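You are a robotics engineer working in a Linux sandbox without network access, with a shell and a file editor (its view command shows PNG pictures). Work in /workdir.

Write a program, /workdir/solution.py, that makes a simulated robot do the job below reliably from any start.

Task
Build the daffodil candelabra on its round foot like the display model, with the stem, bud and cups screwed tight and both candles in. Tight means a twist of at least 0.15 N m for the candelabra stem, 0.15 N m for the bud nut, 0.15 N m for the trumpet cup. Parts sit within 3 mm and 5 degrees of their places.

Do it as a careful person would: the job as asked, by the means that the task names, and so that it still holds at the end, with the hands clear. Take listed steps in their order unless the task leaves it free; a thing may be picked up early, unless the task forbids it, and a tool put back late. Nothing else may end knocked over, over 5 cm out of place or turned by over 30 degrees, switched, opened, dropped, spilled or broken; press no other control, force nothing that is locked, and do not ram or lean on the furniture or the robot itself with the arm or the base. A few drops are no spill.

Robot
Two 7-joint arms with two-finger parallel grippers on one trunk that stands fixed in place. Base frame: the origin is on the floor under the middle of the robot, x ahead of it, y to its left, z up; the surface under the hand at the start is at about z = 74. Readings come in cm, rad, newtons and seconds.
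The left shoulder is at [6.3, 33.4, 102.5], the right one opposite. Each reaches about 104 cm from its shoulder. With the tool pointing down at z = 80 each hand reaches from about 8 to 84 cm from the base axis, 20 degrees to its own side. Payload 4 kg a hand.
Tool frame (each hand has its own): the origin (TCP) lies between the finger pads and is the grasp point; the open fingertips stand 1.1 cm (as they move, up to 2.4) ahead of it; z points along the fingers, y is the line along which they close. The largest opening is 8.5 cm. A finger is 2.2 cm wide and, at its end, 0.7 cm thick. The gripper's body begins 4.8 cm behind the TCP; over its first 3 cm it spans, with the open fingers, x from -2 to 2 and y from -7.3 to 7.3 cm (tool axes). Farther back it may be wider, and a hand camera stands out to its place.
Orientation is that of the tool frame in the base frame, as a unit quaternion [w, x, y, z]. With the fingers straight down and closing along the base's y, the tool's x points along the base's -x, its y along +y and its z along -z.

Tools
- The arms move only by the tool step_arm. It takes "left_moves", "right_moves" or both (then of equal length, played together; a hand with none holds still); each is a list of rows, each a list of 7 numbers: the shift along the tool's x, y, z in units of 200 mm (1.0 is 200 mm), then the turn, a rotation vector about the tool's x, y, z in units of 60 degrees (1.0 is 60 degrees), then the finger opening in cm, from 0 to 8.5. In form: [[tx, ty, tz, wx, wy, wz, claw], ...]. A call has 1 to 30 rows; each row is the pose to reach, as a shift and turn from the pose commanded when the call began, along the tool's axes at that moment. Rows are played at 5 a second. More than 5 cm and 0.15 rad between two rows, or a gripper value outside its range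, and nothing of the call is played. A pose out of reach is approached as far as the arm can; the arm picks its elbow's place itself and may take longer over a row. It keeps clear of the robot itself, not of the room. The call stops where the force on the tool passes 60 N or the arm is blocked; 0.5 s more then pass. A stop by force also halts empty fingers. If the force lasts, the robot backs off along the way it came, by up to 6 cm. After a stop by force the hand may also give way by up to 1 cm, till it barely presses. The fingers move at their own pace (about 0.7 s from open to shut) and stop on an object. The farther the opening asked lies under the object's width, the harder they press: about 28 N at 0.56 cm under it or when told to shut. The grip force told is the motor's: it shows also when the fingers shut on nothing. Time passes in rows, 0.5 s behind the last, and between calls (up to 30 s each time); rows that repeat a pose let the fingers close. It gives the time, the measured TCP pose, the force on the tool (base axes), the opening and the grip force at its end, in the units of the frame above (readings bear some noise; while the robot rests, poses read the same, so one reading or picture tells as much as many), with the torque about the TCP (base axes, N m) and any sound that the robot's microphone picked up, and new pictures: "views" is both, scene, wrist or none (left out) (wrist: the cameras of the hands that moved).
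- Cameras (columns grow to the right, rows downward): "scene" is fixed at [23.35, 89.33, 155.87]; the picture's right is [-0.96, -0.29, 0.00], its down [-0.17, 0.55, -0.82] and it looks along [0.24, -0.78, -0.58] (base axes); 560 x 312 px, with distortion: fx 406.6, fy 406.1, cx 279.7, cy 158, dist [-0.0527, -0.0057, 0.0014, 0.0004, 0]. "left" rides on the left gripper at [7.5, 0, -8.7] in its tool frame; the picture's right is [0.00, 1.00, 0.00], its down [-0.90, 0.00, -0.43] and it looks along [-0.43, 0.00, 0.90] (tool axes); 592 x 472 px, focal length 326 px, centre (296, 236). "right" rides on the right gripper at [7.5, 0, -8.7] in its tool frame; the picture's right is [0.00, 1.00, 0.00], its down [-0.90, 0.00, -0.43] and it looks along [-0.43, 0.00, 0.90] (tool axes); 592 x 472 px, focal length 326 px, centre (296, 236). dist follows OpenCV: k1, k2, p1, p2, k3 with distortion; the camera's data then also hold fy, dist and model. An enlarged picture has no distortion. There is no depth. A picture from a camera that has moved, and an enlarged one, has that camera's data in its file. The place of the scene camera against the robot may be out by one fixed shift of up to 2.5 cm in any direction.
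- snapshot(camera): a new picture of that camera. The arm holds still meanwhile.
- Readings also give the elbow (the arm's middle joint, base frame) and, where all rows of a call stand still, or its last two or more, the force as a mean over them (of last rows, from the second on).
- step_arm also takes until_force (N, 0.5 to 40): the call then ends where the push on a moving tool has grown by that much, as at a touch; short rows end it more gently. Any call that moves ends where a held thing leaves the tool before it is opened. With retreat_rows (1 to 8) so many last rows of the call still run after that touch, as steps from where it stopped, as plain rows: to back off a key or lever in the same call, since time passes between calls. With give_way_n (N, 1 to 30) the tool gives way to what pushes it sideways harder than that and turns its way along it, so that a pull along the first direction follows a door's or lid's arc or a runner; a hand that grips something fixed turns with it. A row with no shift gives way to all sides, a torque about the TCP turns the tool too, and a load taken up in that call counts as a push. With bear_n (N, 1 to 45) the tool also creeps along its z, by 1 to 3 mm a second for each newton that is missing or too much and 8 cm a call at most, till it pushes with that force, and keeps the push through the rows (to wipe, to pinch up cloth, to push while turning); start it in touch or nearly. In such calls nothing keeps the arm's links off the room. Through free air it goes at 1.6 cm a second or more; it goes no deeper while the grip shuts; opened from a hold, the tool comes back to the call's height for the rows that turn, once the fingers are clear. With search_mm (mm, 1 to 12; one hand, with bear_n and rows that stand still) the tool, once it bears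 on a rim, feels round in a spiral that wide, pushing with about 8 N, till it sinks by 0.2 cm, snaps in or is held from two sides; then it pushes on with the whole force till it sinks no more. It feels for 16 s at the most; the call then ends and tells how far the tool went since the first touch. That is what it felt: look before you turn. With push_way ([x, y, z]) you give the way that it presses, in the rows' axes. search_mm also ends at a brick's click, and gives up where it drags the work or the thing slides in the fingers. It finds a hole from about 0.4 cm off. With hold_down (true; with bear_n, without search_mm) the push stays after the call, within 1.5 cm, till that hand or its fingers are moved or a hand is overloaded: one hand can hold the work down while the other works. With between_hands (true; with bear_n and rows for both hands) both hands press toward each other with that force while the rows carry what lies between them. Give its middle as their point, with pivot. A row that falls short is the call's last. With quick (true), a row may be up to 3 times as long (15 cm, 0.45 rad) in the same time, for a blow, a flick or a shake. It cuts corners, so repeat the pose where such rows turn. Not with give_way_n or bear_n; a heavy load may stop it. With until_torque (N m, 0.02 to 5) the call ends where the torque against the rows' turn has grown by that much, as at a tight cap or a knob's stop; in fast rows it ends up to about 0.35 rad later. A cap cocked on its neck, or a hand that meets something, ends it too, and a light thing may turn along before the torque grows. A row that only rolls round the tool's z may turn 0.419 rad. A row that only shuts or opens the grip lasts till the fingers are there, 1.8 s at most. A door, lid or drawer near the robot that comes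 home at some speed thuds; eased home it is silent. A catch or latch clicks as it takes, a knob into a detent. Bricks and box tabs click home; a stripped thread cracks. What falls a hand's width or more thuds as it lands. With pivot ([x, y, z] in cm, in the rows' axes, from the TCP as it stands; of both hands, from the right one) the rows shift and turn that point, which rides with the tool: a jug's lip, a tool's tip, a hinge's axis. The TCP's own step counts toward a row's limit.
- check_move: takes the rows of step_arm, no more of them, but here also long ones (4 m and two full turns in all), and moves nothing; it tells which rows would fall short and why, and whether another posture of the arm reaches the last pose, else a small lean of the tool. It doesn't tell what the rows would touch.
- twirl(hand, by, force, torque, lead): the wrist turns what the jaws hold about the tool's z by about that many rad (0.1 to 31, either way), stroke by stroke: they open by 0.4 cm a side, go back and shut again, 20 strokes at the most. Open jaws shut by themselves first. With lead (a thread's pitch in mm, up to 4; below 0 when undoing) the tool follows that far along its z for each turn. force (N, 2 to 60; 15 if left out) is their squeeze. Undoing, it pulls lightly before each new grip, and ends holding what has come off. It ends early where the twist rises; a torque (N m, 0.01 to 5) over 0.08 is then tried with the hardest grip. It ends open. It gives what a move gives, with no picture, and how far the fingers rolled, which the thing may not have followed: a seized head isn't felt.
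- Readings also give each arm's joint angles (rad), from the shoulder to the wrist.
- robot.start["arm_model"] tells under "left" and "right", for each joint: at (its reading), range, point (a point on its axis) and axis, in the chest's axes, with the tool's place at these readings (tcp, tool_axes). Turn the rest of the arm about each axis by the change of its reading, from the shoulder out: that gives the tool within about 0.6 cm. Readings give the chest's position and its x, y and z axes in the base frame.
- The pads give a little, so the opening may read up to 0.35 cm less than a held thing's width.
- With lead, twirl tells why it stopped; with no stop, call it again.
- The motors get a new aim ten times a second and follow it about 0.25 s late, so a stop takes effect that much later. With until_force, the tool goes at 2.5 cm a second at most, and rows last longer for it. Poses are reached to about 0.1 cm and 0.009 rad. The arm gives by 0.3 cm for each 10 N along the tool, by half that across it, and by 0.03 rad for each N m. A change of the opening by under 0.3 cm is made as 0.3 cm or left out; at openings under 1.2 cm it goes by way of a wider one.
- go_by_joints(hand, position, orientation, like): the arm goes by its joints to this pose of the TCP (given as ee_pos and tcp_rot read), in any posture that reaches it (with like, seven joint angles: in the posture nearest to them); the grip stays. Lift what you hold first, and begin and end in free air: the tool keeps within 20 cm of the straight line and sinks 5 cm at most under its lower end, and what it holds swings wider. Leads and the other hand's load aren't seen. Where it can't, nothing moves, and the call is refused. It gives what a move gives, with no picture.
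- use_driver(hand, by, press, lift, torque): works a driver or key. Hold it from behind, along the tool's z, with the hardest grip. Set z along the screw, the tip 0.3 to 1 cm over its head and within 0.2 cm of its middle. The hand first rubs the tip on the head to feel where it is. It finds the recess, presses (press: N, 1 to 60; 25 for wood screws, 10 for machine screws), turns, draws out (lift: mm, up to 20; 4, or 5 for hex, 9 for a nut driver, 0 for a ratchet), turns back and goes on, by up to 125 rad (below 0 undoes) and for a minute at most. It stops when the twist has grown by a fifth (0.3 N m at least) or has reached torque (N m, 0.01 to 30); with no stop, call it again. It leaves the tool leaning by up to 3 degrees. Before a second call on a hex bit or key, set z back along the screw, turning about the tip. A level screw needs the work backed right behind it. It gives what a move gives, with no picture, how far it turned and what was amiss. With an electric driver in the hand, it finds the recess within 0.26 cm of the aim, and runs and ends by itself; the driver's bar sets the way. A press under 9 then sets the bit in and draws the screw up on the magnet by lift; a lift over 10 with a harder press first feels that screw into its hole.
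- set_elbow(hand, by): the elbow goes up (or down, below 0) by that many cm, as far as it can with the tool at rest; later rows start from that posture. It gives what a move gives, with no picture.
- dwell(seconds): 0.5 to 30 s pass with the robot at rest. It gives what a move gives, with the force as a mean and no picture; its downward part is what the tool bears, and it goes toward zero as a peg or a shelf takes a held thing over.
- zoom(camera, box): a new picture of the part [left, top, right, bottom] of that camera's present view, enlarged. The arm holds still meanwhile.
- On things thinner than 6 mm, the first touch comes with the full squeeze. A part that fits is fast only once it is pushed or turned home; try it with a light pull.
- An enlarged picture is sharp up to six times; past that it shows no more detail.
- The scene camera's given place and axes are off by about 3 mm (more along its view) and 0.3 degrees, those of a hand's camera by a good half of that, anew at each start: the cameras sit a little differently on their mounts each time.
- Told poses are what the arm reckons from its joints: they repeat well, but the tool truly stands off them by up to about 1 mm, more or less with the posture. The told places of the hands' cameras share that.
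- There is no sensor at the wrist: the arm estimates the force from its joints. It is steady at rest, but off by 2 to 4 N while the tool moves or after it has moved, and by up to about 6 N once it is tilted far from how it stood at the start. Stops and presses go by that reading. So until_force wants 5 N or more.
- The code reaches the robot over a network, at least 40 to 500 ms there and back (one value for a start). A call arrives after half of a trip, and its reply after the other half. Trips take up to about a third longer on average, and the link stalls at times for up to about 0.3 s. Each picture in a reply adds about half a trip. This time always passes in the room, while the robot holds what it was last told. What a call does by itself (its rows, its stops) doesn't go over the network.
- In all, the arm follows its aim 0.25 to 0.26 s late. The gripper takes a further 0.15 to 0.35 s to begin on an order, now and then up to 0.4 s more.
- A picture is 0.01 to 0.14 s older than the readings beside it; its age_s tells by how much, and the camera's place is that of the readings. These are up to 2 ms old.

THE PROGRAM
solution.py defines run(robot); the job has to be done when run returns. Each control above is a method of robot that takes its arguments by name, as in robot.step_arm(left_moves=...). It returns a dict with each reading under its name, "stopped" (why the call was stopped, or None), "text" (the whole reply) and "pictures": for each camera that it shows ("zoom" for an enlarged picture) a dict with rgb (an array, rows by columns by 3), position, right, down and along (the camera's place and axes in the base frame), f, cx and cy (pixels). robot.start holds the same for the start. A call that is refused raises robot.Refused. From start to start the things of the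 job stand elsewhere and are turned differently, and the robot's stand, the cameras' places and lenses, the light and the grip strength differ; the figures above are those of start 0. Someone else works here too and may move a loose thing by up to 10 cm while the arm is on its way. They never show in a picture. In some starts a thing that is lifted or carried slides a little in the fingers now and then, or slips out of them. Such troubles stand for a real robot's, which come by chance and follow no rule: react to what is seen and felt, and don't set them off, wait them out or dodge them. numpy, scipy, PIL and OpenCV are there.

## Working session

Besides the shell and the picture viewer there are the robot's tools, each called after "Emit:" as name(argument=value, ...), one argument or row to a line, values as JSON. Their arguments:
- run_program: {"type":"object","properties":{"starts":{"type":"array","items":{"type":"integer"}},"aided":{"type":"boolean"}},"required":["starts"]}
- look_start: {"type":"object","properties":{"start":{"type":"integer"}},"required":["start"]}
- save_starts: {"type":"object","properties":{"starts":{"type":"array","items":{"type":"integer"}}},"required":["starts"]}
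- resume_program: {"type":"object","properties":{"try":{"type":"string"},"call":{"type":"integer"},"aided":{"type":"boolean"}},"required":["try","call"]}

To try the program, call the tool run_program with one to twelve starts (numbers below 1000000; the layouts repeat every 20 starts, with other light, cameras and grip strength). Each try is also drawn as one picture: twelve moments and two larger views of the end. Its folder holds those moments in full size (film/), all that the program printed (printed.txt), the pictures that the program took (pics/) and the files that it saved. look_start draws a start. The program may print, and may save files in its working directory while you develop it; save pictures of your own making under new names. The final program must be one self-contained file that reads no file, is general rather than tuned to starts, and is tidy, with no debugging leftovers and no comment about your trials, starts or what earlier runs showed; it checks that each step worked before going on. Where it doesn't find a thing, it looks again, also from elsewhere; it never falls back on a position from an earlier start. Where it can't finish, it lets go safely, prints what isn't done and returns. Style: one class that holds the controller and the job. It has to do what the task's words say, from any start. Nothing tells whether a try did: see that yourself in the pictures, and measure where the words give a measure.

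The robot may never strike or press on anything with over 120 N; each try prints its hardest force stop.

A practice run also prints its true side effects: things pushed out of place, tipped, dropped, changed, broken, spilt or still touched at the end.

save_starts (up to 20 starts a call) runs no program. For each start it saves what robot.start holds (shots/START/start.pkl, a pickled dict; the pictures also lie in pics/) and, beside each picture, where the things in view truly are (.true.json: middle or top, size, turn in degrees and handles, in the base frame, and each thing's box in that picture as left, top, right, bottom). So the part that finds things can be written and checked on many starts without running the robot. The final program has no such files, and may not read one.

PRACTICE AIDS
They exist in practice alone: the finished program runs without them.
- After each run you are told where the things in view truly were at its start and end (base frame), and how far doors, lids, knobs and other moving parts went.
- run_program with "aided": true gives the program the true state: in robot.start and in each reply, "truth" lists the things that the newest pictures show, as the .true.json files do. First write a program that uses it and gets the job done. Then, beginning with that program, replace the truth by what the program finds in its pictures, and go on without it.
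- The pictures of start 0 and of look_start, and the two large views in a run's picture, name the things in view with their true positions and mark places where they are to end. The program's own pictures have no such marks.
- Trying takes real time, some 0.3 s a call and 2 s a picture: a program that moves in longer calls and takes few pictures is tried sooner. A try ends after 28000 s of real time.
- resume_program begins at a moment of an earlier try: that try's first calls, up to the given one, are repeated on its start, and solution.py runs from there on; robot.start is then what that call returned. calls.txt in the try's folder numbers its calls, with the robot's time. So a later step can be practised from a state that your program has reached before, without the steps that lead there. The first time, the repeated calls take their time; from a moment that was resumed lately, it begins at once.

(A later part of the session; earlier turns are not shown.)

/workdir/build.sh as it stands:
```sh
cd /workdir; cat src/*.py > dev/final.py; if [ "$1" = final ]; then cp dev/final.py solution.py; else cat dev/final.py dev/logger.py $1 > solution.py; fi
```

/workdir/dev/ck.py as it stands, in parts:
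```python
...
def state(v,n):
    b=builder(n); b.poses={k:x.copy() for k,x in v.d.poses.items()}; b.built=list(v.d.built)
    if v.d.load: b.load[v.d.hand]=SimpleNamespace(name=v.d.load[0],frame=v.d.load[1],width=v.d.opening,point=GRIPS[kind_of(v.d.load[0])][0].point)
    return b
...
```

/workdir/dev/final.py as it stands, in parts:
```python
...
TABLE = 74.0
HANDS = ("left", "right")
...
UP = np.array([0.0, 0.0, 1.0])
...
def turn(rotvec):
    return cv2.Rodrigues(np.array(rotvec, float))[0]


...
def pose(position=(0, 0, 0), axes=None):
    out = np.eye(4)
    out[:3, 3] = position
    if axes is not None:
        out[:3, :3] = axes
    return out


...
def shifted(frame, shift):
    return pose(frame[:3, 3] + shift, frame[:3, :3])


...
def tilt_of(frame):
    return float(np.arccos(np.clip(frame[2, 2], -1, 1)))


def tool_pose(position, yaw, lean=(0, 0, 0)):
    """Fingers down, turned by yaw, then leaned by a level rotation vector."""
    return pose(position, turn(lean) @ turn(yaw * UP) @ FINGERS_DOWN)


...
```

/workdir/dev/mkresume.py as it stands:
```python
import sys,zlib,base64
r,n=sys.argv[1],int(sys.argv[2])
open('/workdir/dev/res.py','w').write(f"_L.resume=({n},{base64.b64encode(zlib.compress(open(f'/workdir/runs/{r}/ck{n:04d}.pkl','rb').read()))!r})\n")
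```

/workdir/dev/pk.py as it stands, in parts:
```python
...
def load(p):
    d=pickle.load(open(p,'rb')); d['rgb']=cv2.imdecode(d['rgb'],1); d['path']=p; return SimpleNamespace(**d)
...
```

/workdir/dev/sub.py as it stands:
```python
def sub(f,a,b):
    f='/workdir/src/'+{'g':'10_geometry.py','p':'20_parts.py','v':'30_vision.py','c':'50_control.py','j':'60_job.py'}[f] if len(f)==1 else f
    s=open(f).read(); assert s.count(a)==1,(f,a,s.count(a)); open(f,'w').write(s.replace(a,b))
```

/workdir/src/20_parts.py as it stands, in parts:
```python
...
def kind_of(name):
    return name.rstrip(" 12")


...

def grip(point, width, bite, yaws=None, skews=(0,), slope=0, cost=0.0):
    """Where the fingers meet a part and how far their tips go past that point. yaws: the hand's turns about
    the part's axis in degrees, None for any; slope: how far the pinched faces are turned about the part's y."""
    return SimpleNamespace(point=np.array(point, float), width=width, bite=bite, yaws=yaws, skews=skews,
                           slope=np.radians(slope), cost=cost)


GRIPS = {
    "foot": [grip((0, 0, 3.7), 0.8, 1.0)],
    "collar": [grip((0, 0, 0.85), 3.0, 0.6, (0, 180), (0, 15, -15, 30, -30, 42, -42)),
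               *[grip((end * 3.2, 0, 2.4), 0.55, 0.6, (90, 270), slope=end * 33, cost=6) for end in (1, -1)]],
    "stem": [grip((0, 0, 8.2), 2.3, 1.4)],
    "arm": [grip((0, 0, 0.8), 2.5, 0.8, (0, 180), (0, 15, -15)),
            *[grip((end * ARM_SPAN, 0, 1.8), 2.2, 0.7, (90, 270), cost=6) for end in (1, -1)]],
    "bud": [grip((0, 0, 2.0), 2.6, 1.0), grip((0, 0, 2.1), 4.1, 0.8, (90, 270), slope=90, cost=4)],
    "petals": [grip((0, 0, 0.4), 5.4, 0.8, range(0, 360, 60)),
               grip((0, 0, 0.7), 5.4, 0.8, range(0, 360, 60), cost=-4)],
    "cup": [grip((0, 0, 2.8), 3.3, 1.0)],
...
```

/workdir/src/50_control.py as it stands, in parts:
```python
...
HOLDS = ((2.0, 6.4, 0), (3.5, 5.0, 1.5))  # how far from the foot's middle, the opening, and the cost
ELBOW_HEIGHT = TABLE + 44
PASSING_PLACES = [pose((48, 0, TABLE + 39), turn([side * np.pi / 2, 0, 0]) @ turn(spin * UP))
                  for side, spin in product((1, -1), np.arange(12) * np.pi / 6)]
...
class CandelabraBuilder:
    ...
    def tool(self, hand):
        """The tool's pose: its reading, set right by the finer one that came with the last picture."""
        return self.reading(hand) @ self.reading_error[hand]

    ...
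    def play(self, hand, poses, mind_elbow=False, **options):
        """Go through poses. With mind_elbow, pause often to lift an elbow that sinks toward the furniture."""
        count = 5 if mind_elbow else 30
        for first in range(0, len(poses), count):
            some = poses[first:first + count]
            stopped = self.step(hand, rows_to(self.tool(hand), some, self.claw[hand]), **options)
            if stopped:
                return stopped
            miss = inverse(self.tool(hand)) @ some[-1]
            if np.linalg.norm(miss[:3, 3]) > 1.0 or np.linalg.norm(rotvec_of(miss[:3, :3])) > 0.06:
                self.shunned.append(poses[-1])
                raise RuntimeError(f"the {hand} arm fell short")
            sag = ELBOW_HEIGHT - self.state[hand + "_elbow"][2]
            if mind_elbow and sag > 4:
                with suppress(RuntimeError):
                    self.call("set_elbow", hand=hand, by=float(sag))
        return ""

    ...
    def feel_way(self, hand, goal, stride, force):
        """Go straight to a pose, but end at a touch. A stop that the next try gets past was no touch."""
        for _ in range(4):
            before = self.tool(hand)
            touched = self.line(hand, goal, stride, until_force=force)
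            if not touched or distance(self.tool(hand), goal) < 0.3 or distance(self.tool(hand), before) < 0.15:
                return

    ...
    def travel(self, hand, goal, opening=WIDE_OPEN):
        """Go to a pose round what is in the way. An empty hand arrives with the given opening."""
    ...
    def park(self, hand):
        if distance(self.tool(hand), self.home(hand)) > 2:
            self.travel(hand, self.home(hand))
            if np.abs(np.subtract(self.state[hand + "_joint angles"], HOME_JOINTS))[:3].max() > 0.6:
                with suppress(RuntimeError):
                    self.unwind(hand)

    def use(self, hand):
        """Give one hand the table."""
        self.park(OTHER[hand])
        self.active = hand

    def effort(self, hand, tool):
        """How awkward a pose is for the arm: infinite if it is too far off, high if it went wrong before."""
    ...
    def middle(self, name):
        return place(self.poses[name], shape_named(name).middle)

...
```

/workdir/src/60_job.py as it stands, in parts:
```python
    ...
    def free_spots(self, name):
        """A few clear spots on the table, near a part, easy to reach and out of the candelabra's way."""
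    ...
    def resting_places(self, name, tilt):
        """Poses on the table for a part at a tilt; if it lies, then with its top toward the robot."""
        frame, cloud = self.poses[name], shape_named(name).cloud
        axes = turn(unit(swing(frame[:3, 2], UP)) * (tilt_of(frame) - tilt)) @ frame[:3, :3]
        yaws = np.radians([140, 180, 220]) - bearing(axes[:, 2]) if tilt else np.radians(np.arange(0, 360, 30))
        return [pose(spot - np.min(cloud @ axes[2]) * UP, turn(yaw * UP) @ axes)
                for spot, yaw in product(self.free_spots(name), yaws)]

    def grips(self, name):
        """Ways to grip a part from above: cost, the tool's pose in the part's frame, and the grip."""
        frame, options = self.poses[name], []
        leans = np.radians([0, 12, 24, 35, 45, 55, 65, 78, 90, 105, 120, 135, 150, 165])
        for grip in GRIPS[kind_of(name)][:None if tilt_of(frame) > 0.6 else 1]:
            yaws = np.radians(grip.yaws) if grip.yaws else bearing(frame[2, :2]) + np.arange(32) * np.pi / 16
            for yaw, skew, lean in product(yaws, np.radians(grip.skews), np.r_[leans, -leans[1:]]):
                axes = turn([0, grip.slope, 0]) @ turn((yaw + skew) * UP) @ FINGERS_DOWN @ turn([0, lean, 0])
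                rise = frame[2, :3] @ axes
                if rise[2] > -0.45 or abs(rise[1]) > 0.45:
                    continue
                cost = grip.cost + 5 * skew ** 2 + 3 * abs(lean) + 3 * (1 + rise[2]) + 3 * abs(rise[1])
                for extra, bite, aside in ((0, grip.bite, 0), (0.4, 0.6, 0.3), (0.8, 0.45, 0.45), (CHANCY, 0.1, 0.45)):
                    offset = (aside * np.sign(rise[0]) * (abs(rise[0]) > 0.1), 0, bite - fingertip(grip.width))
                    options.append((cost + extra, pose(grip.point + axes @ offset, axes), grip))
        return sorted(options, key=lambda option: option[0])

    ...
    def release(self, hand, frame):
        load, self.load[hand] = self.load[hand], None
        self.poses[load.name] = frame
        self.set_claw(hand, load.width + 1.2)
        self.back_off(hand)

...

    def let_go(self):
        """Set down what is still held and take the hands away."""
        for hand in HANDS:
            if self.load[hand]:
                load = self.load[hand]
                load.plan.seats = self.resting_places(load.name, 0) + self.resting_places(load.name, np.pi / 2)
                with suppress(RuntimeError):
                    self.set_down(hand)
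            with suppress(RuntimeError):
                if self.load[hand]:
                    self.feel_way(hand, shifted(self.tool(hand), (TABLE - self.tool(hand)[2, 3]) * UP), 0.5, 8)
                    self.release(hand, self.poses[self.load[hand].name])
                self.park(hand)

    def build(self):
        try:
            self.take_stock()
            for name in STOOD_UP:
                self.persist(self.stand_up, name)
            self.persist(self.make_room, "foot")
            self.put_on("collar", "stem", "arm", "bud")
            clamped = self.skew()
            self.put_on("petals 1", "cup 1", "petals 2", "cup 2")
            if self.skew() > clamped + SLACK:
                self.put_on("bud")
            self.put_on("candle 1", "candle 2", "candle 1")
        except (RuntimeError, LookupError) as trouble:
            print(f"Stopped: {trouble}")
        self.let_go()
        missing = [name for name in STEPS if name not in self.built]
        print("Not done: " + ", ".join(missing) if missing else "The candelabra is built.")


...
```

View /workdir/runs/024_start129/film.png

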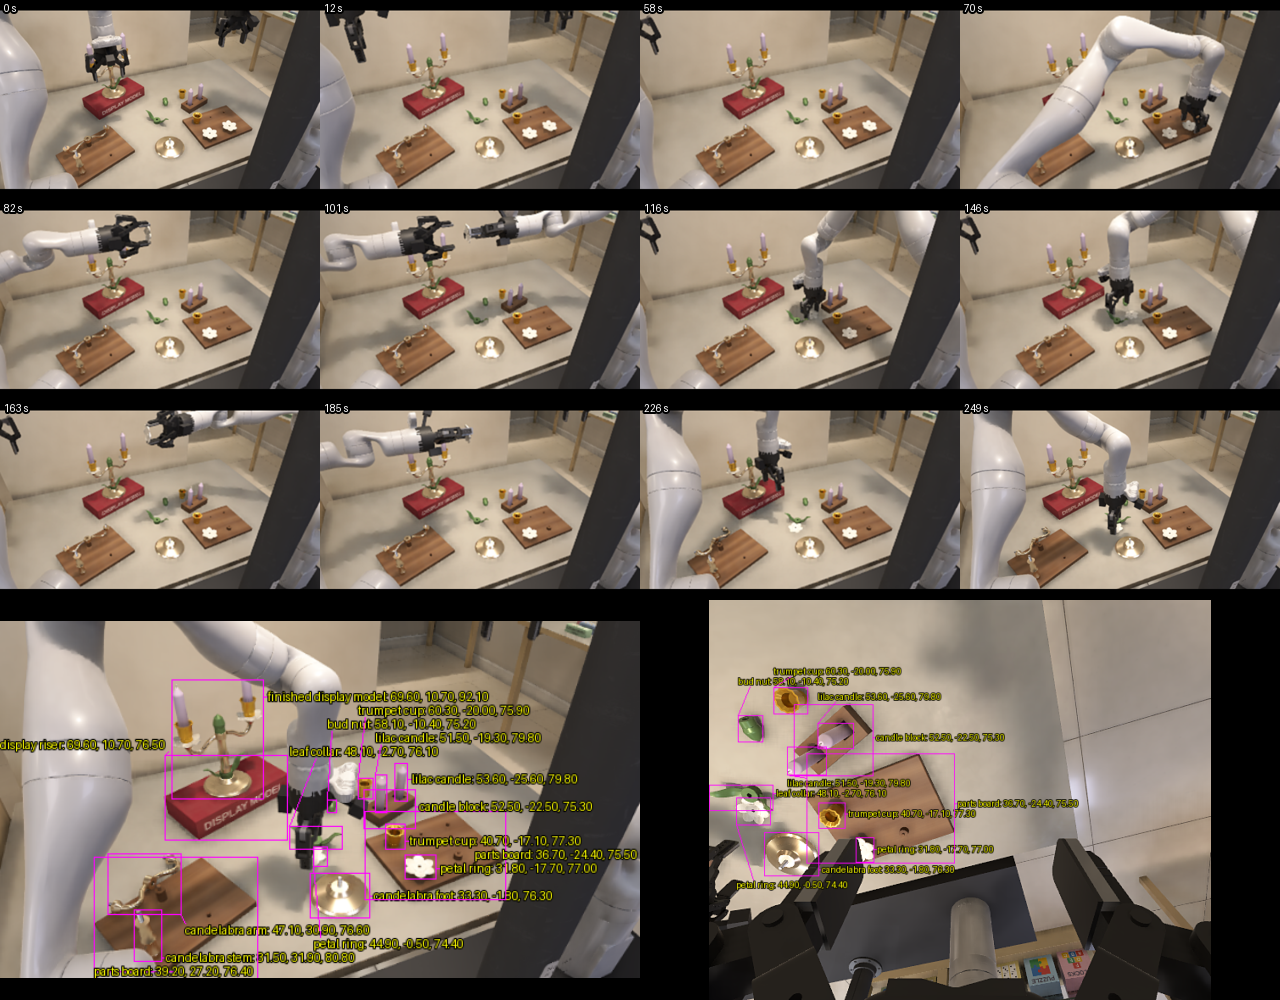

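```bash
cd /workdir && grep -v "best_fit\|spot ->\| fit sup\|travel" runs/024_start119/log.txt | cut -c1-200 | sed -n 8,60p; cat > /tmp/e.py <<'E'
exec(open('/workdir/dev/sub.py').read())
sub('c','''ELBOW_HEIGHT = TABLE + 44
''','''ELBOW_HEIGHT, ELBOW_SPREAD = TABLE + 44, 52
''')
sub('c','''            sag = ELBOW_HEIGHT - self.state[hand + "_elbow"][2]
''','''            _, y, z = self.state[hand + "_elbow"]
            sag = max(ELBOW_HEIGHT - z, abs(y) - ELBOW_SPREAD)
''')
s=open('/workdir/src/60_job.py').read()
a=s.index('    def let_go(self):'); b=s.index('    def build(self):')
s=s[:a]+'''    def let_go(self):
        """Set down what is still held, with the fingers down over a clear spot, and take the hands away."""
        for hand in HANDS:
            with suppress(RuntimeError):
                if self.load[hand]:
                    name = self.load[hand].name
                    spots = self.free_spots(name) or [np.r_[self.middle(name)[:2], TABLE]]
                    tools = [tool_pose(spot + 14 * UP, yaw) for spot, yaw in product(spots, np.arange(12) * np.pi / 6)]
                    self.travel(hand, min(tools, key=lambda tool: self.effort(hand, tool)))
                    self.feel_way(hand, shifted(self.tool(hand), -12.5 * UP), 0.5, 8)
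                    self.release(hand, self.poses[name])
                self.park(hand)

'''+s[b:]
open('/workdir/src/60_job.py','w').write(s)
sub('j','''        return [pose(spot - np.min(cloud @ axes[2]) * UP, turn(yaw * UP) @ axes)
                for spot, yaw in product(self.free_spots(name), yaws)]''','''        height = max(-np.min(cloud @ axes[2]), 0.7 * (kind_of(name) == "petals"))  # the fingers reach past a ring
        return [pose(spot + height * UP, turn(yaw * UP) @ axes) for spot, yaw in product(self.free_spots(name), yaws)]''')
E
python /tmp/e.py; awk 'length>120' src/*.py; bash build.sh dev/t_flip.py
```

```text
  58.6 #25   go_by_joints right None
  58.6 #25  unwind -> q[-0.62  0.41 -0.62  1.16  0.23  1.66 -0.25] cpu0.0
  58.6 #25 take_stock -> mislaid set() ['stem board', 'petal board'] cpu38.7
  58.6 #25 find petals 1 v10
  58.6 #25  plan_fetch -> petals 1 right [ 45.32 -14.26  78.76] y170 l1 for_seat False sure True w5.4 cpu2.8
  66.2 #31  match -> petals 1 [ 45.28 -14.22  76.69] y-10 t0.9 ERR[-0.01 -0.02  0.09] true [45.3, -14.2, 77.0] y-70.0 t0 cpu0.7
  66.2 #31 pick petals 1 v12
  70.7 #35  step right {'until_force': 10} [ 45.33 -14.29  78.26] y170 l1 F [0.4, -1.7, -1.4] tz -0.01 w 7.26   
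  74.7 #37 pick -> w 5.36 grip 21.4 cpu0.2
  81.1 #42 set_elbow {'hand': 'right', 'by': 7.290000000000006} [34.31, -60.31, 117.4] [-0.74  1.22 -1.51  1.88 -0.62  0.49  0.34] 
  81.1 #42 measure_load petals 1 v13
  81.1 #43 measure_load -> [ 48.17   0.08 113.1 ] y-1 t89.7 inhand [ 0.12 -0.    1.1 ] ERR[ 0.06 -0.02  0.21] true [48.1, -0.3, 112.9] y-2.0 t90 cpu4.0
  95.6 #50 step left {'until_force': 10} [ 48.09   1.24 113.13] y119 l91 F [1.0, -3.9, 2.8] tz -0.21 w 7.26   
  97.4 #51 release [ 48.17   0.08 113.1 ] y-1 t89.7 off [0. 0. 0.]
 104.5 #56 set_down petals 1 v14
 108.6 #58  measure_load petals 1 v14
 108.6 #59  measure_load -> [61.88  6.13 77.3 ] y30 t179.4 inhand [-0.13  0.01  1.99] ERR[0.18 0.03 0.1 ] true [61.7, 6.1, 76.8] y90.0 t179 cpu0.2
 112.7 #62  step left {'until_force': 6} [62.14  5.86 76.29] y150 l1 F [-0.2, -1.0, 0.8] tz 0.25 w 5.4   
 112.7 #62  release [62.06  5.93 75.  ] y30 t179.9 off [ 0.06 -0.07 -0.2 ]
 119.8 #67 unwind left [ 49.91  43.96 112.99] y-162 l0 q[-0.15  0.34  0.15  1.18 -0.05  1.63 -0.01]
 122.5 #68  go_by_joints left None
 122.5 #68 unwind -> q[-0.63  0.41 -0.64  1.16  0.24  1.65 -0.25] cpu0.0
 122.5 #68 find petals 1 v15
 122.5 #68  plan_fetch -> petals 1 left [61.95  6.03 76.36] y150 l15 for_seat False sure False w5.4 cpu3.4
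 130.3 #74  match -> petals 1 [62.06  5.87 75.09] y29 t178.0 ERR[ 0.17 -0.04  0.29] true [61.9, 5.9, 74.4] y89.0 t180 cpu1.0
 130.3 #74 plan_fetch -> petals 1 left [62.07  5.86 76.35] y149 l13 for_seat False sure False w5.4 cpu5.2
 130.3 #74 pick petals 1 v17
 140.6 #78  step left {'until_force': 10} [62.05  5.88 76.38] y149 l13 F [-0.5, -0.7, 0.8] tz 0.02 w 7.26   
 143.8 #80 pick -> w 5.24 grip 21.2 cpu0.2
 143.8 #80 hand_over petals 1 v18
 148.7 #84  measure_load petals 1 v18
 148.7 #85  measure_load -> [ 48.04  -0.14 113.04] y-2 t89.8 inhand [0.48 0.04 2.2 ] ERR[ 0.13 -0.04 -0.06] true [47.9, -0.5, 113.1] y179.0 t90 cpu2.2
 160.0 #92  set_elbow {'hand': 'right', 'by': 6.219999999999999} [29.4, -64.19, 118.3] [-0.9   1.2  -1.5   1.91 -0.59  0.6   1.36] 
 162.9 #93  step right {'until_force': 10} [ 48.04  -1.72 113.04] y-122 l90 F [0.5, 3.4, -1.1] tz 0.15 w 7.26   
 164.6 #94  release [ 48.04  -0.14 113.04] y-2 t89.8 off [0. 0. 0.]
 172.1 #99 hand_over -> w 5.36 cpu2.4
 172.1 #99 measure_load petals 1 v19
 172.1 #100 measure_load -> [ 48.17  -0.12 112.91] y-2 t89.7 inhand [-0.06 -0.    1.25] ERR[-0.04 -0.02  0.11] true [48.2, -0.5, 112.8] y178.0 t90 cpu0.1
 172.1 #100 let_go petals 1 v20
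 172.1 #100  set_down petals 1 v20
 172.1 #100  set_down RAISED RuntimeError("the hand can't bring it to its place")
 179.5 #101  step right {'until_force': 8} [48.22 -1.78 97.97] y-122 l90 F [2.5, 2.9, -1.3] tz 0.58 w 5.36   
 179.5 #101  LOW ELBOW right [36.7, -61.78, 103.8]
 186.1 #102  step right {'until_force': 8} [48.27 -1.84 83.02] y-122 l90 F [1.0, 3.5, -0.9] tz 0.33 w 5.36   
 186.1 #102  LOW ELBOW right [35.89, -60.69, 91.88]
 187.8 #103  step right {'until_force': 8} [48.18 -1.65 81.53] y-122 l89 F [1.5, 3.7, 0.7] tz 0.37 w 5.36 stopped in row 6 (right hand): the force on the tool changed by as much as was asked; the comm
 187.8 #103  LOW ELBOW right [35.92, -60.4, 91.19]
 188.9 #104  step right {'until_force': 8} [48.22 -1.66 81.49] y-122 l89 F [2.0, 3.5, 0.8] tz 0.32 w 5.36 stopped in row 3 (right hand): the force on the tool changed by as much as was asked; the comm
 188.9 #104  LOW ELBOW right [35.92, -60.4, 91.19]
 188.9 #104  release [48.24 -0.01 81.41] y-4 t88.9 off [0. 0. 0.]
 190.0 #105   LOW ELBOW right [35.8, -60.52, 91.09]
 191.4 #106   LOW ELBOW right [32.99, -63.69, 92.6]
 197.6 #109 find petals 1 v20
```

Emit:
run_program(
  starts=[129,107,128],
  aided=true,
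)

```text
start 129: the program ran to its end; ended at 258 s after 137 calls; force stops 0; side effects: none; picture: runs/025_start129/film.png
truly, at the start (base frame, cm): candelabra foot middle [33.3, -1.8, 76.3], turned 102.0 degrees; leaf collar middle [48.4, -2.5, 76.1], turned 36.0 degrees; candelabra arm middle [44.2, 26.1, 78.6], turned -70.0 degrees; petal ring middle [31.8, -17.7, 77.0], turned -86.0 degrees; lilac candle middle [51.5, -19.3, 79.8], turned -71.0 degrees; petal ring middle [32.4, -27.2, 77.0], turned -86.0 degrees; lilac candle middle [53.6, -25.6, 79.8], turned -71.0 degrees; candelabra stem middle [32.7, 29.9, 80.8], turned -70.0 degrees; bud nut middle [58.1, -10.4, 75.2], turned 166.0 degrees; trumpet cup middle [40.7, -17.1, 77.3], turned -86.0 degrees; trumpet cup middle [60.3, -20.0, 75.9], turned 91.0 degrees; finished display model middle [69.6, 10.7, 92.1], turned -67.0 degrees; display riser middle [69.6, 10.7, 76.5], turned -67.0 degrees; parts board middle [40.0, 24.6, 76.4], turned -70.0 degrees; candle block middle [52.5, -22.5, 75.3], turned -71.0 degrees; parts board middle [36.7, -24.4, 75.5], turned -86.0 degrees
truly, at the end (base frame, cm): candelabra foot middle [33.3, -1.8, 76.3], turned 102.0 degrees; leaf collar middle [48.4, -2.5, 76.1], turned 36.0 degrees; candelabra arm middle [44.2, 26.1, 78.6], turned -70.0 degrees; petal ring middle [31.8, -17.7, 77.0], turned -86.0 degrees; lilac candle middle [51.5, -19.3, 79.8], turned -71.0 degrees; petal ring middle [49.8, 8.1, 74.4], turned 31.0 degrees; lilac candle middle [53.6, -25.6, 79.8], turned -71.0 degrees; candelabra stem middle [32.7, 29.9, 80.8], turned -70.0 degrees; bud nut middle [58.1, -10.4, 75.2], turned 166.0 degrees; trumpet cup middle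 [40.7, -17.1, 77.3], turned -86.0 degrees; trumpet cup middle [60.3, -20.0, 75.9], turned 91.0 degrees; parts board middle [40.0, 24.6, 76.4], turned -70.0 degrees; finished display model middle [69.6, 10.7, 92.1], turned -67.0 degrees; display riser middle [69.6, 10.7, 76.5], turned -67.0 degrees; candle block middle [52.5, -22.5, 75.3], turned -71.0 degrees; parts board middle [36.7, -24.4, 75.5], turned -86.0 degrees
the fingers missed it
[49.83  8.14 74.05] y-29 t0.1

start 107: the program ran to its end; ended at 260 s after 134 calls; force stops 0; side effects: none; picture: runs/025_start107/film.png
truly, at the start (base frame, cm): candelabra foot middle [45.0, -1.6, 76.3], turned -29.0 degrees; leaf collar middle [26.8, -11.6, 76.1], turned 19.0 degrees; candelabra arm middle [39.4, 20.5, 78.6], turned -105.0 degrees; petal ring middle [34.5, -22.0, 77.0], turned -90.0 degrees; lilac candle middle [60.4, -13.4, 79.8], turned -84.0 degrees; petal ring middle [34.5, -31.5, 77.0], turned -90.0 degrees; lilac candle middle [61.1, -19.9, 79.8], turned -84.0 degrees; candelabra stem middle [32.2, 30.1, 80.8], turned -105.0 degrees; bud nut middle [47.2, -31.2, 76.7], turned 151.0 degrees; trumpet cup middle [57.3, 3.1, 75.9], turned 11.0 degrees; trumpet cup middle [27.5, -20.2, 75.9], turned -4.0 degrees; parts board middle [39.0, -29.0, 75.5], turned -90.0 degrees; finished display model middle [72.7, -4.4, 92.1], turned -90.0 degrees; candle block middle [60.7, -16.6, 75.3], turned -84.0 degrees; display riser middle [72.7, -4.4, 76.5], turned -90.0 degrees; parts board middle [35.1, 21.6, 76.4], turned -105.0 degrees
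truly, at the end (base frame, cm): candelabra foot middle [45.0, -1.6, 76.3], turned -29.0 degrees; leaf collar middle [26.8, -11.6, 76.1], turned 19.0 degrees; candelabra arm middle [39.4, 20.5, 78.6], turned -105.0 degrees; petal ring middle [34.5, -22.0, 77.0], turned -90.0 degrees; lilac candle middle [60.4, -13.4, 79.8], turned -84.0 degrees; petal ring middle [53.9, -28.1, 74.4], turned -58.0 degrees; lilac candle middle [61.1, -19.9, 79.8], turned -84.0 degrees; candelabra stem middle [32.2, 30.1, 80.8], turned -105.0 degrees; bud nut middle [47.4, -30.7, 76.7], turned 76.0 degrees; trumpet cup middle [57.3, 3.1, 75.9], turned 11.0 degrees; trumpet cup middle [27.5, -20.2, 75.9], turned -4.0 degrees; candle block middle [60.7, -16.6, 75.3], turned -84.0 degrees; parts board middle [39.0, -29.0, 75.5], turned -90.0 degrees; finished display model middle [72.7, -4.4, 92.1], turned -90.0 degrees; display riser middle [72.7, -4.4, 76.5], turned -90.0 degrees
the fingers missed it
[ 53.94 -27.9   74.2 ] y1 t0.5

start 128: the program ran to its end; ended at 247 s after 140 calls; force stops 0; side effects: none; picture: runs/025_start128/film.png
truly, at the start (base frame, cm): candelabra foot middle [59.0, 14.6, 76.3], turned -171.0 degrees; leaf collar middle [27.7, -3.2, 76.1], turned -150.0 degrees; candelabra arm middle [43.1, 16.9, 78.6], turned -93.0 degrees; petal ring middle [26.4, -20.8, 77.0], turned -78.0 degrees; lilac candle middle [49.2, -22.7, 79.8], turned -80.0 degrees; petal ring middle [28.4, -30.1, 77.0], turned -78.0 degrees; lilac candle middle [50.3, -29.2, 79.8], turned -80.0 degrees; candelabra stem middle [34.1, 24.9, 80.8], turned -93.0 degrees; bud nut middle [50.0, -37.1, 75.2], turned 86.0 degrees; trumpet cup middle [50.3, -5.8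, 75.9], turned -11.0 degrees; trumpet cup middle [53.2, -11.7, 75.9], turned -67.0 degrees; candle block middle [49.7, -25.9, 75.3], turned -80.0 degrees; parts board middle [38.7, 17.2, 76.4], turned -93.0 degrees; parts board middle [32.3, -26.7, 75.5], turned -78.0 degrees; finished display model middle [69.7, -15.7, 92.1], turned -90.0 degrees; display riser middle [69.7, -15.7, 76.5], turned -90.0 degrees
truly, at the end (base frame, cm): candelabra foot middle [59.0, 14.6, 76.3], turned -171.0 degrees; leaf collar middle [27.7, -3.2, 76.1], turned -150.0 degrees; candelabra arm middle [43.1, 16.9, 78.6], turned -93.0 degrees; petal ring middle [45.8, 0.1, 74.4], turned 92.0 degrees; lilac candle middle [49.2, -22.7, 79.8], turned -80.0 degrees; petal ring middle [28.4, -30.1, 77.0], turned -78.0 degrees; lilac candle middle [50.3, -29.2, 79.8], turned -80.0 degrees; candelabra stem middle [34.1, 24.9, 80.8], turned -93.0 degrees; bud nut middle [50.0, -37.1, 75.2], turned 86.0 degrees; trumpet cup middle [50.3, -5.8, 75.9], turned -11.0 degrees; trumpet cup middle [53.2, -11.7, 75.9], turned -67.0 degrees; parts board middle [38.7, 17.2, 76.4], turned -93.0 degrees; candle block middle [49.7, -25.9, 75.3], turned -80.0 degrees; parts board middle [32.3, -26.8, 75.5], turned -78.0 degrees; finished display model middle [69.7, -15.7, 92.1], turned -90.0 degrees; display riser middle [69.7, -15.7, 76.5], turned -90.0 degrees
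it slipped out of the fingers
[45.8   0.17 74.19] y-28 t0.1
```

```bash
cd /workdir && for r in 129 107 128; do echo == $r; grep -v "best_fit\|spot ->\| fit sup\|travel\|unwind\|go_by" runs/025_start$r/log.txt | cut -c1-180 | sed -n 14,60p; done
```

```text
== 129
  88.2 #45 measure_load -> [ 47.95  -0.07 113.06] y-7 t91.8 inhand [0.04 0.01 1.23] ERR[ 0.08 -0.07 -0.06] true [47.9, 0.4, 113.1] y-3.0 t92 cpu0.1
  97.2 #51 set_elbow {'hand': 'right', 'by': 6.899999999999999} [23.99, -50.31, 136.3] [-0.73  0.65 -0.85  1.91 -1.19  1.13  1.7 ] 
 101.0 #53 step right {'until_force': 10} [ 47.92  -1.24 113.21] y-124 l88 F [2.6, -2.1, 0.3] tz 0.32 w 7.21   
 103.0 #54 release [ 47.95  -0.07 113.06] y-7 t91.8 off [0. 0. 0.]
 111.0 #59 set_down petals 1 v14
 115.0 #61  measure_load petals 1 v14
 115.0 #62  measure_load -> [49.95 -9.76 77.26] y-90 t179.4 inhand [-0.11 -0.    1.85] ERR[0.05 0.04 0.06] true [49.9, -9.8, 76.8] y-30.0 t180 cpu0.2
 119.7 #65  step right {'until_force': 6} [50.1  -9.89 76.12] y-150 l1 F [-0.6, -1.2, 0.1] tz 0.07 w 5.39   
 119.7 #65  release [50.02 -9.93 74.98] y-90 t179.8 off [ 0.02  0.07 -0.22]
 132.1 #71 find petals 1 v15
 132.1 #71  plan_fetch -> petals 1 right [50.05 -9.97 76.36] y-150 l15 for_seat False sure False w5.4 cpu4.2
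 141.9 #77  match -> petals 1 [50.11 -9.95 74.92] y-91 t179.5  cpu1.1
 141.9 #77 plan_fetch -> petals 1 right [50.14 -9.93 76.48] y-151 l14 for_seat False sure False w5.4 cpu7.3
 141.9 #77 pick petals 1 v17
 155.4 #81  step right {'until_force': 10} [50.28 -9.91 76.56] y-151 l14 F [-0.5, -1.1, -1.5] tz 0.06 w 7.24   
 159.5 #83 pick RAISED RuntimeError('the fingers missed it')
 159.5 #83 draw_back 
 162.2 #85 find petals 1 v18
 162.2 #85  plan_fetch -> petals 1 right [50.14 -9.99 76.48] y149 l15 for_seat False sure False w5.4 cpu6.4
 175.6 #92  match -> petals 1 [ 50.2  -10.41  74.84] y-91 t179.9 ERR[ 0.1  -0.01  0.04] true [50.1, -10.4, 74.4] y-31.0 t180 cpu1.0
 175.6 #92 plan_fetch -> petals 1 right [ 50.25 -10.44  76.4 ] y149 l15 for_seat False sure False w5.4 cpu6.4
 175.6 #92 pick petals 1 v20
 187.5 #96  step right {'until_force': 10} [ 50.24 -10.45  76.37] y149 l15 F [0.5, -0.9, -0.9] tz 0.12 w 7.21   
 191.1 #98 pick -> w 5.25 grip 37.3 cpu0.2
 191.1 #98 hand_over petals 1 v21
 197.6 #103  set_elbow {'hand': 'right', 'by': 4.490000000000002} [36.32, -54.52, 122.29] [-0.59  1.09 -1.25  1.57 -0.48  1.    0.12] 
 199.9 #105  set_elbow {'hand': 'right', 'by': 4.009999999999998} [36.41, -54.31, 122.3] [-0.59  1.09 -1.23  1.6  -0.69  1.01  0.38] 
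 199.9 #105  measure_load petals 1 v21
 199.9 #106  measure_load -> [ 47.94  -0.03 113.07] y1 t89.7 inhand [0.41 0.05 1.99] ERR[ 0.04 -0.03  0.17] true [47.9, 0.4, 112.9] y0.0 t90 cpu3.5
 212.7 #112  set_elbow {'hand': 'left', 'by': 10.200000000000003} [24.01, 51.31, 135.8] [-0.76  0.67 -0.86  1.83 -1.06  1.18  1.55] 
 216.8 #114  step left {'until_force': 10} [ 47.95   1.58 113.1 ] y120 l90 F [0.5, -0.6, -3.7] tz -0.3 w 7.21   
 218.7 #115  release [ 47.94  -0.03 113.07] y1 t89.7 off [0. 0. 0.]
 226.8 #120 hand_over -> w 5.39 cpu3.8
 226.8 #120 measure_load petals 1 v22
 226.8 #121 measure_load -> [ 47.92  -0.04 112.89] y1 t89.6 inhand [-0.2   0.    1.25] ERR[ 0.02 -0.04 -0.  ] true [47.9, 0.4, 112.9] y0.0 t90 cpu0.1
 226.8 #121 let_go petals 1 v23
 238.1 #124  step left {'until_force': 8} [49.85  8.14 76.02] y150 l0 F [0.7, 0.0, -0.5] tz -0.1 w 5.39 stopped in row 26 (left hand): the force on the tool changed by as much as w
 239.4 #125  step left {'until_force': 8} [49.88  8.13 76.02] y150 l0 F [1.3, 0.2, -0.7] tz -0.15 w 5.39 stopped in row 2 (left hand): the force on the tool changed by as much as w
 239.4 #125  release [49.71  8.22 74.37] y90 t0.3 off [0. 0. 0.]
 251.4 #131 find petals 1 v23
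 251.4 #131  plan_fetch -> petals 1 left [49.72  8.23 76.33] y150 l0 for_seat False sure True w5.4 cpu0.9
 258.1 #137  match -> petals 1 [49.83  8.14 74.05] y-29 t0.1 ERR[0.03 0.04 0.05] true [49.8, 8.1, 74.4] y31.0 t0 cpu0.8
== 107
 109.0 #51 step left {'until_force': 10} [ 47.75   1.2  113.07] y-122 l89 F [2.3, 5.0, -4.1] tz -0.35 w 7.24   
 110.7 #52 release [ 47.86   0.13 113.04] y0 t90.3 off [0. 0. 0.]
 118.9 #57 set_down petals 1 v14
 124.2 #59  measure_load petals 1 v14
 124.2 #60  measure_load -> [48.19 14.02 77.25] y-91 t175.6 inhand [0.18 0.01 1.69] ERR[-0.02  0.2  -0.15] true [48.2, 13.8, 77.0] y29.0 t172 cpu3.3
 131.9 #63  step left {'until_force': 6} [47.79 13.93 76.32] y151 l5 F [-2.0, 1.0, 0.3] tz -0.04 w 5.32 stopped in row 10 (left hand): the force on the tool changed by as much as w
 133.3 #64  step left {'until_force': 6} [47.76 13.94 76.33] y151 l5 F [-2.7, 1.2, 0.7] tz -0.08 w 5.32 stopped in row 3 (left hand): the force on the tool changed by as much as wa
 133.3 #64  release [47.99 13.97 75.34] y-90 t179.9 off [-0.01 -0.03  0.14]
 143.1 #70 find petals 1 v15
 143.1 #70  plan_fetch -> petals 1 left [48.05 13.97 76.36] y150 l15 for_seat False sure False w5.4 cpu6.7
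 155.2 #76  match -> petals 1 [48.   13.96 74.84] y-90 t179.4 ERR[0.11 0.16 0.04] true [47.9, 13.8, 74.4] y30.0 t180 cpu0.7
 155.2 #76 plan_fetch -> petals 1 left [48.04 13.93 76.4 ] y150 l14 for_seat False sure False w5.4 cpu6.1
 155.2 #76 pick petals 1 v17
 166.7 #80  step left {'until_force': 10} [48.02 13.82 76.42] y150 l15 F [0.2, 1.9, 0.4] tz 0.16 w 7.2   
 168.7 #81  step left {} [48.33 13.56 77.42] y150 l14 F [-1.0, 1.2, -1.4] tz -0.3 w 0.0 stopped in row 1 (left hand): the held thing left the tool; the commanded pose is now the me
 171.1 #83 pick RAISED RuntimeError('the fingers missed it')
 171.1 #83 draw_back 
 173.8 #85 find petals 1 v18
 173.8 #85  plan_fetch -> petals 1 left [48.04 13.99 76.4 ] y-150 l14 for_seat False sure False w5.4 cpu6.6
 185.6 #92  match -> petals 1 [48.35 14.47 74.73] y-86 t179.9 ERR[-0.05  0.17 -0.07] true [48.4, 14.3, 74.4] y34.0 t180 cpu0.8
 185.6 #92 plan_fetch -> petals 1 left [48.36 14.41 76.29] y94 l15 for_seat False sure False w5.4 cpu5.2
 185.6 #92 pick petals 1 v20
 198.8 #96  step left {'until_force': 10} [48.31 14.48 76.22] y94 l15 F [-0.3, 1.8, 0.5] tz 0.09 w 7.28   
 202.3 #98 pick -> w 5.12 grip 23.1 cpu0.2
 202.3 #98 hand_over petals 1 v21
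 211.4 #105  set_elbow {'hand': 'left', 'by': 4.079999999999998} [36.59, 54.49, 121.79] [-0.59  1.11 -1.24  1.6  -0.68  1.    0.36] 
 211.4 #105  measure_load petals 1 v21
 211.4 #106  measure_load -> [ 48.1    0.04 112.96] y0 t90.0 inhand [ 0.53 -0.02  1.88] ERR[ 0.    0.04 -0.04] true [48.1, -0.4, 113.0] y-178.0 t90 cpu4.0
 224.6 #112  step right {'until_force': 10} [ 48.05  -1.63 112.98] y122 l90 F [0.6, -4.3, -0.5] tz 0.16 w 7.24   
 226.5 #113  release [ 48.1    0.04 112.96] y0 t90.0 off [0. 0. 0.]
 234.5 #118 hand_over -> w 5.4 cpu4.2
 234.5 #118 measure_load petals 1 v22
 234.5 #119 measure_load -> [ 47.88   0.1  113.09] y3 t90.3 inhand [-0.16 -0.    1.4 ] ERR[ 0.1  -0.    0.29] true [47.8, -0.3, 112.8] y-176.0 t90 cpu0.1
 234.5 #119 let_go petals 1 v23
 245.5 #122  step right {'until_force': 8} [ 53.95 -27.99  76.03] y-180 l0 F [0.5, 0.2, 0.9] tz 0.02 w 5.4 stopped in row 26 (right hand): the force on the tool changed by as much 
 246.7 #123  step right {'until_force': 8} [ 53.97 -27.96  76.03] y-180 l0 F [-0.3, 0.5, 0.6] tz 0.09 w 5.4 stopped in row 2 (right hand): the force on the tool changed by as much 
 246.7 #123  release [ 53.8  -27.97  74.22] y60 t2.9 off [0. 0. 0.]
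 253.1 #128 find petals 1 v23
 253.1 #128  plan_fetch -> petals 1 right [ 53.87 -27.87  76.53] y-180 l3 for_seat False sure False w5.4 cpu2.3
 259.4 #134  match -> petals 1 [ 53.94 -27.9   74.2 ] y1 t0.5 ERR[0.04 0.2  0.2 ] true [53.9, -28.1, 74.4] y-58.0 t0 cpu0.8
== 128
  79.3 #45 measure_load -> [ 48.     0.08 113.02] y-0 t90.2 inhand [ 0.1  -0.01  1.15] ERR[-0.2  -0.02 -0.09] true [48.2, 0.5, 113.1] y1.0 t90 cpu0.1
  87.9 #51 set_elbow {'hand': 'right', 'by': 7.609999999999999} [24.79, -50.19, 135.99] [-0.71  0.66 -0.81  1.81 -1.07  1.2   1.54] 
  91.8 #53 step right {'until_force': 10} [ 48.    -1.03 113.03] y-120 l90 F [0.2, -3.3, 3.1] tz 0.01 w 7.24   
  93.6 #54 release [ 48.     0.08 113.02] y-0 t90.2 off [0. 0. 0.]
 100.9 #59 set_down petals 1 v14
 104.9 #61  measure_load petals 1 v14
 104.9 #62  measure_load -> [ 44.04 -11.8   77.29] y-90 t179.1 inhand [ 0.14 -0.01  1.89] ERR[-0.07  0.01  0.09] true [44.1, -11.8, 76.8] y-30.0 t179 cpu0.1
 109.3 #65  step right {'until_force': 6} [ 43.77 -12.07  76.18] y-150 l1 F [-0.3, 0.0, 0.3] tz 0.12 w 5.4   
 109.3 #65  release [ 43.91 -12.01  74.99] y-90 t179.9 off [-0.09 -0.01 -0.21]
 122.2 #71 find petals 1 v15
 122.2 #71  plan_fetch -> petals 1 right [ 44.05 -11.97  76.36] y-150 l15 for_seat False sure False w5.4 cpu6.2
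 133.4 #77  match -> petals 1 [ 43.94 -12.02  74.84] y-91 t179.7 ERR[-0.06  0.08  0.04] true [44.0, -12.1, 74.4] y-31.0 t180 cpu0.8
 133.4 #77 plan_fetch -> petals 1 right [ 44.   -11.98  76.4 ] y-151 l15 for_seat False sure False w5.4 cpu7.4
 133.4 #77 pick petals 1 v17
 146.3 #81  step right {'until_force': 10} [ 43.9  -12.02  76.42] y-151 l15 F [-0.8, -2.1, 0.9] tz 0.12 w 7.24   
 148.9 #83  step right {} [ 43.88 -11.96  78.19] y-151 l15 F [-0.6, -1.1, -0.4] tz 0.1 w 3.88 stopped in row 3 (right hand): the held thing left the tool; the commanded pose is now
 148.9 #83 pick RAISED RuntimeError('it slipped out of the fingers')
 148.9 #83 draw_back 
 152.6 #85 find petals 1 v18
 157.4 #92  plan_fetch -> petals 1 right [ 44.3  -11.48  76.25] y-152 l0 for_seat False sure True w5.4 cpu1.9
 163.3 #98  match -> petals 1 [ 44.25 -11.53  74.85] y-32 t179.6 ERR[-0.06  0.07  0.05] true [44.3, -11.6, 74.4] y-32.0 t180 cpu7.6
 163.3 #98 plan_fetch -> petals 1 right [ 44.31 -11.5   76.41] y-152 l15 for_seat False sure False w5.4 cpu6.7
 163.3 #98 pick petals 1 v22
 182.3 #102  step right {'until_force': 10} [ 44.29 -11.5   76.39] y-152 l15 F [-1.3, -1.8, 0.1] tz 0.08 w 7.24   
 185.9 #104 pick -> w 5.24 grip 25.3 cpu0.2
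 185.9 #104 hand_over petals 1 v23
 191.8 #109  set_elbow {'hand': 'right', 'by': 4.909999999999997} [37.19, -55.3, 119.91] [-0.59  1.16 -1.32  1.59 -0.58  0.96  0.28] 
 191.8 #109  measure_load petals 1 v23
 191.8 #110  measure_load -> [ 47.86   0.2  112.95] y2 t89.3 inhand [0.38 0.03 1.93] ERR[-0.15  0.1   0.15] true [48.0, 0.5, 112.8] y-2.0 t90 cpu3.7
 203.9 #116  set_elbow {'hand': 'left', 'by': 9.399999999999999} [23.61, 51.19, 136.1] [-0.77  0.66 -0.86  1.83 -1.05  1.17  1.54] 
 207.8 #118  step left {'until_force': 10} [ 47.85   1.78 112.98] y122 l89 F [0.7, 0.9, 1.3] tz -0.39 w 7.24   
 209.7 #119  release [ 47.86   0.2  112.95] y2 t89.3 off [0. 0. 0.]
 217.6 #124 hand_over -> w 5.4 cpu3.9
 217.6 #124 measure_load petals 1 v24
 217.6 #125 measure_load -> [ 47.79   0.04 112.76] y-1 t89.8 inhand [-0.14  0.01  1.38] ERR[-0.2  -0.06 -0.04] true [48.0, 0.5, 112.8] y-2.0 t90 cpu0.1
 217.6 #125 let_go petals 1 v25
 227.8 #128  step left {'until_force': 8} [45.85  0.08 76.02] y150 l0 F [-1.9, 1.3, 7.8] tz -0.15 w 5.4   
 227.8 #128  release [45.72  0.14 74.24] y90 t2.2 off [0. 0. 0.]
 238.7 #134 find petals 1 v25
 238.7 #134  plan_fetch -> petals 1 right [45.77  0.19 76.2 ] y-150 l2 for_seat False sure False w5.4 cpu2.9
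 246.7 #140  match -> petals 1 [45.8   0.17 74.19] y-28 t0.1 ERR[-0.    0.07  0.19] true [45.8, 0.1, 74.4] y92.0 t0 cpu0.8
```

```bash
cd /workdir && cat > /tmp/e.py <<'E'
exec(open('/workdir/dev/sub.py').read())
sub('p','''def grip(point, width, bite, yaws=None, skews=(0,), slope=0, cost=0.0):
    """Where the fingers meet a part and how far their tips go past that point. yaws: the hand's turns about
    the part's axis in degrees, None for any; slope: how far the pinched faces are turned about the part's y."""
    return SimpleNamespace(point=np.array(point, float), width=width, bite=bite, yaws=yaws, skews=skews,
                           slope=np.radians(slope), cost=cost)''','''def grip(point, width, bite, yaws=None, skews=(0,), slope=0, tilt=0, cost=0.0):
    """Where the fingers meet a part and how far their tips go past that point. In degrees: yaws, the hand's turns
    about the part's axis, None for any; slope, how far the pinched faces are turned about the part's y; tilt, the
    least tilt of the part at which the grip is of use."""
    return SimpleNamespace(point=np.array(point, float), width=width, bite=bite, yaws=yaws, skews=skews,
                           slope=np.radians(slope), tilt=np.radians(tilt), cost=cost)''')
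sub('p','slope=end * 33, cost=6)','slope=end * 33, tilt=35, cost=6)')
sub('p','(90, 270), cost=6) for end','(90, 270), tilt=35, cost=6) for end')
sub('p','slope=90, cost=4)','slope=90, tilt=35, cost=4)')
sub('p','grip((0, 0, 0.7), 5.4, 0.8, range(0, 360, 60), cost=-4)','grip((0, 0, 0.76), 5.4, 0.1, range(0, 360, 60), tilt=170, cost=-4)')
sub('j','''150, 165])
        for grip in GRIPS[kind_of(name)][:None if tilt_of(frame) > 0.6 else 1]:''','''150, 165, 180])
        for grip in (grip for grip in GRIPS[kind_of(name)] if tilt_of(frame) >= grip.tilt):''')
E
python /tmp/e.py; awk 'length>120' src/*.py; ls runs/022_start129/ck06*; python dev/mkresume.py 022_start129 620 && bash build.sh dev/res.py
```

```text
runs/022_start129/ck0602.pkl
runs/022_start129/ck0620.pkl
runs/022_start129/ck0635.pkl
runs/022_start129/ck0645.pkl
runs/022_start129/ck0653.pkl
runs/022_start129/ck0661.pkl
runs/022_start129/ck0669.pkl
runs/022_start129/ck0677.pkl
runs/022_start129/ck0685.pkl
runs/022_start129/ck0693.pkl
```

Emit:
resume_program(
  try="022_start129",
  call=620,
  aided=true,
)

```text
start 129: the program ran to its end; ended at 1413 s after 273 calls; force stops 0; side effects: none; picture: runs/026_start129/film.png
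truly, at the start (base frame, cm): candelabra foot middle [33.3, -1.8, 76.3], turned 102.0 degrees; leaf collar middle [48.4, -2.5, 76.1], turned 36.0 degrees; candelabra arm middle [44.2, 26.1, 78.6], turned -70.0 degrees; petal ring middle [31.8, -17.7, 77.0], turned -86.0 degrees; lilac candle middle [51.5, -19.3, 79.8], turned -71.0 degrees; petal ring middle [32.4, -27.2, 77.0], turned -86.0 degrees; lilac candle middle [53.6, -25.6, 79.8], turned -71.0 degrees; candelabra stem middle [32.7, 29.9, 80.8], turned -70.0 degrees; bud nut middle [58.1, -10.4, 75.2], turned 166.0 degrees; trumpet cup middle [40.7, -17.1, 77.3], turned -86.0 degrees; trumpet cup middle [60.3, -20.0, 75.9], turned 91.0 degrees; finished display model middle [69.6, 10.7, 92.1], turned -67.0 degrees; display riser middle [69.6, 10.7, 76.5], turned -67.0 degrees; parts board middle [40.0, 24.6, 76.4], turned -70.0 degrees; candle block middle [52.5, -22.5, 75.3], turned -71.0 degrees; parts board middle [36.7, -24.4, 75.5], turned -86.0 degrees
truly, at the end (base frame, cm): candelabra foot middle [33.1, -2.3, 76.3], turned 100.0 degrees; leaf collar middle [33.2, -2.3, 78.5], turned -17.0 degrees; candelabra arm middle [33.1, -2.3, 87.1], turned -17.0 degrees; petal ring middle [25.6, 0.2, 88.7], turned 43.0 degrees; lilac candle middle [40.8, -4.7, 95.1], turned -49.0 degrees; petal ring middle [40.8, -4.6, 88.7], turned -77.0 degrees; lilac candle middle [25.5, 0.1, 95.1], turned -12.0 degrees; candelabra stem middle [33.1, -2.3, 83.2], turned -129.0 degrees; bud nut middle [33.1, -2.3, 89.8], turned -165.0 degrees; trumpet cup middle [40.8, -4.7, 90.7], turned -88.0 degrees; trumpet cup middle [25.5, 0.1, 90.7], turned 109.0 degrees; candle block middle [52.6, -22.4, 75.3], turned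 -71.0 degrees; parts board middle [39.9, 24.6, 76.4], turned -70.0 degrees; parts board middle [36.8, -24.3, 75.5], turned -86.0 degrees
The candelabra is built.
```

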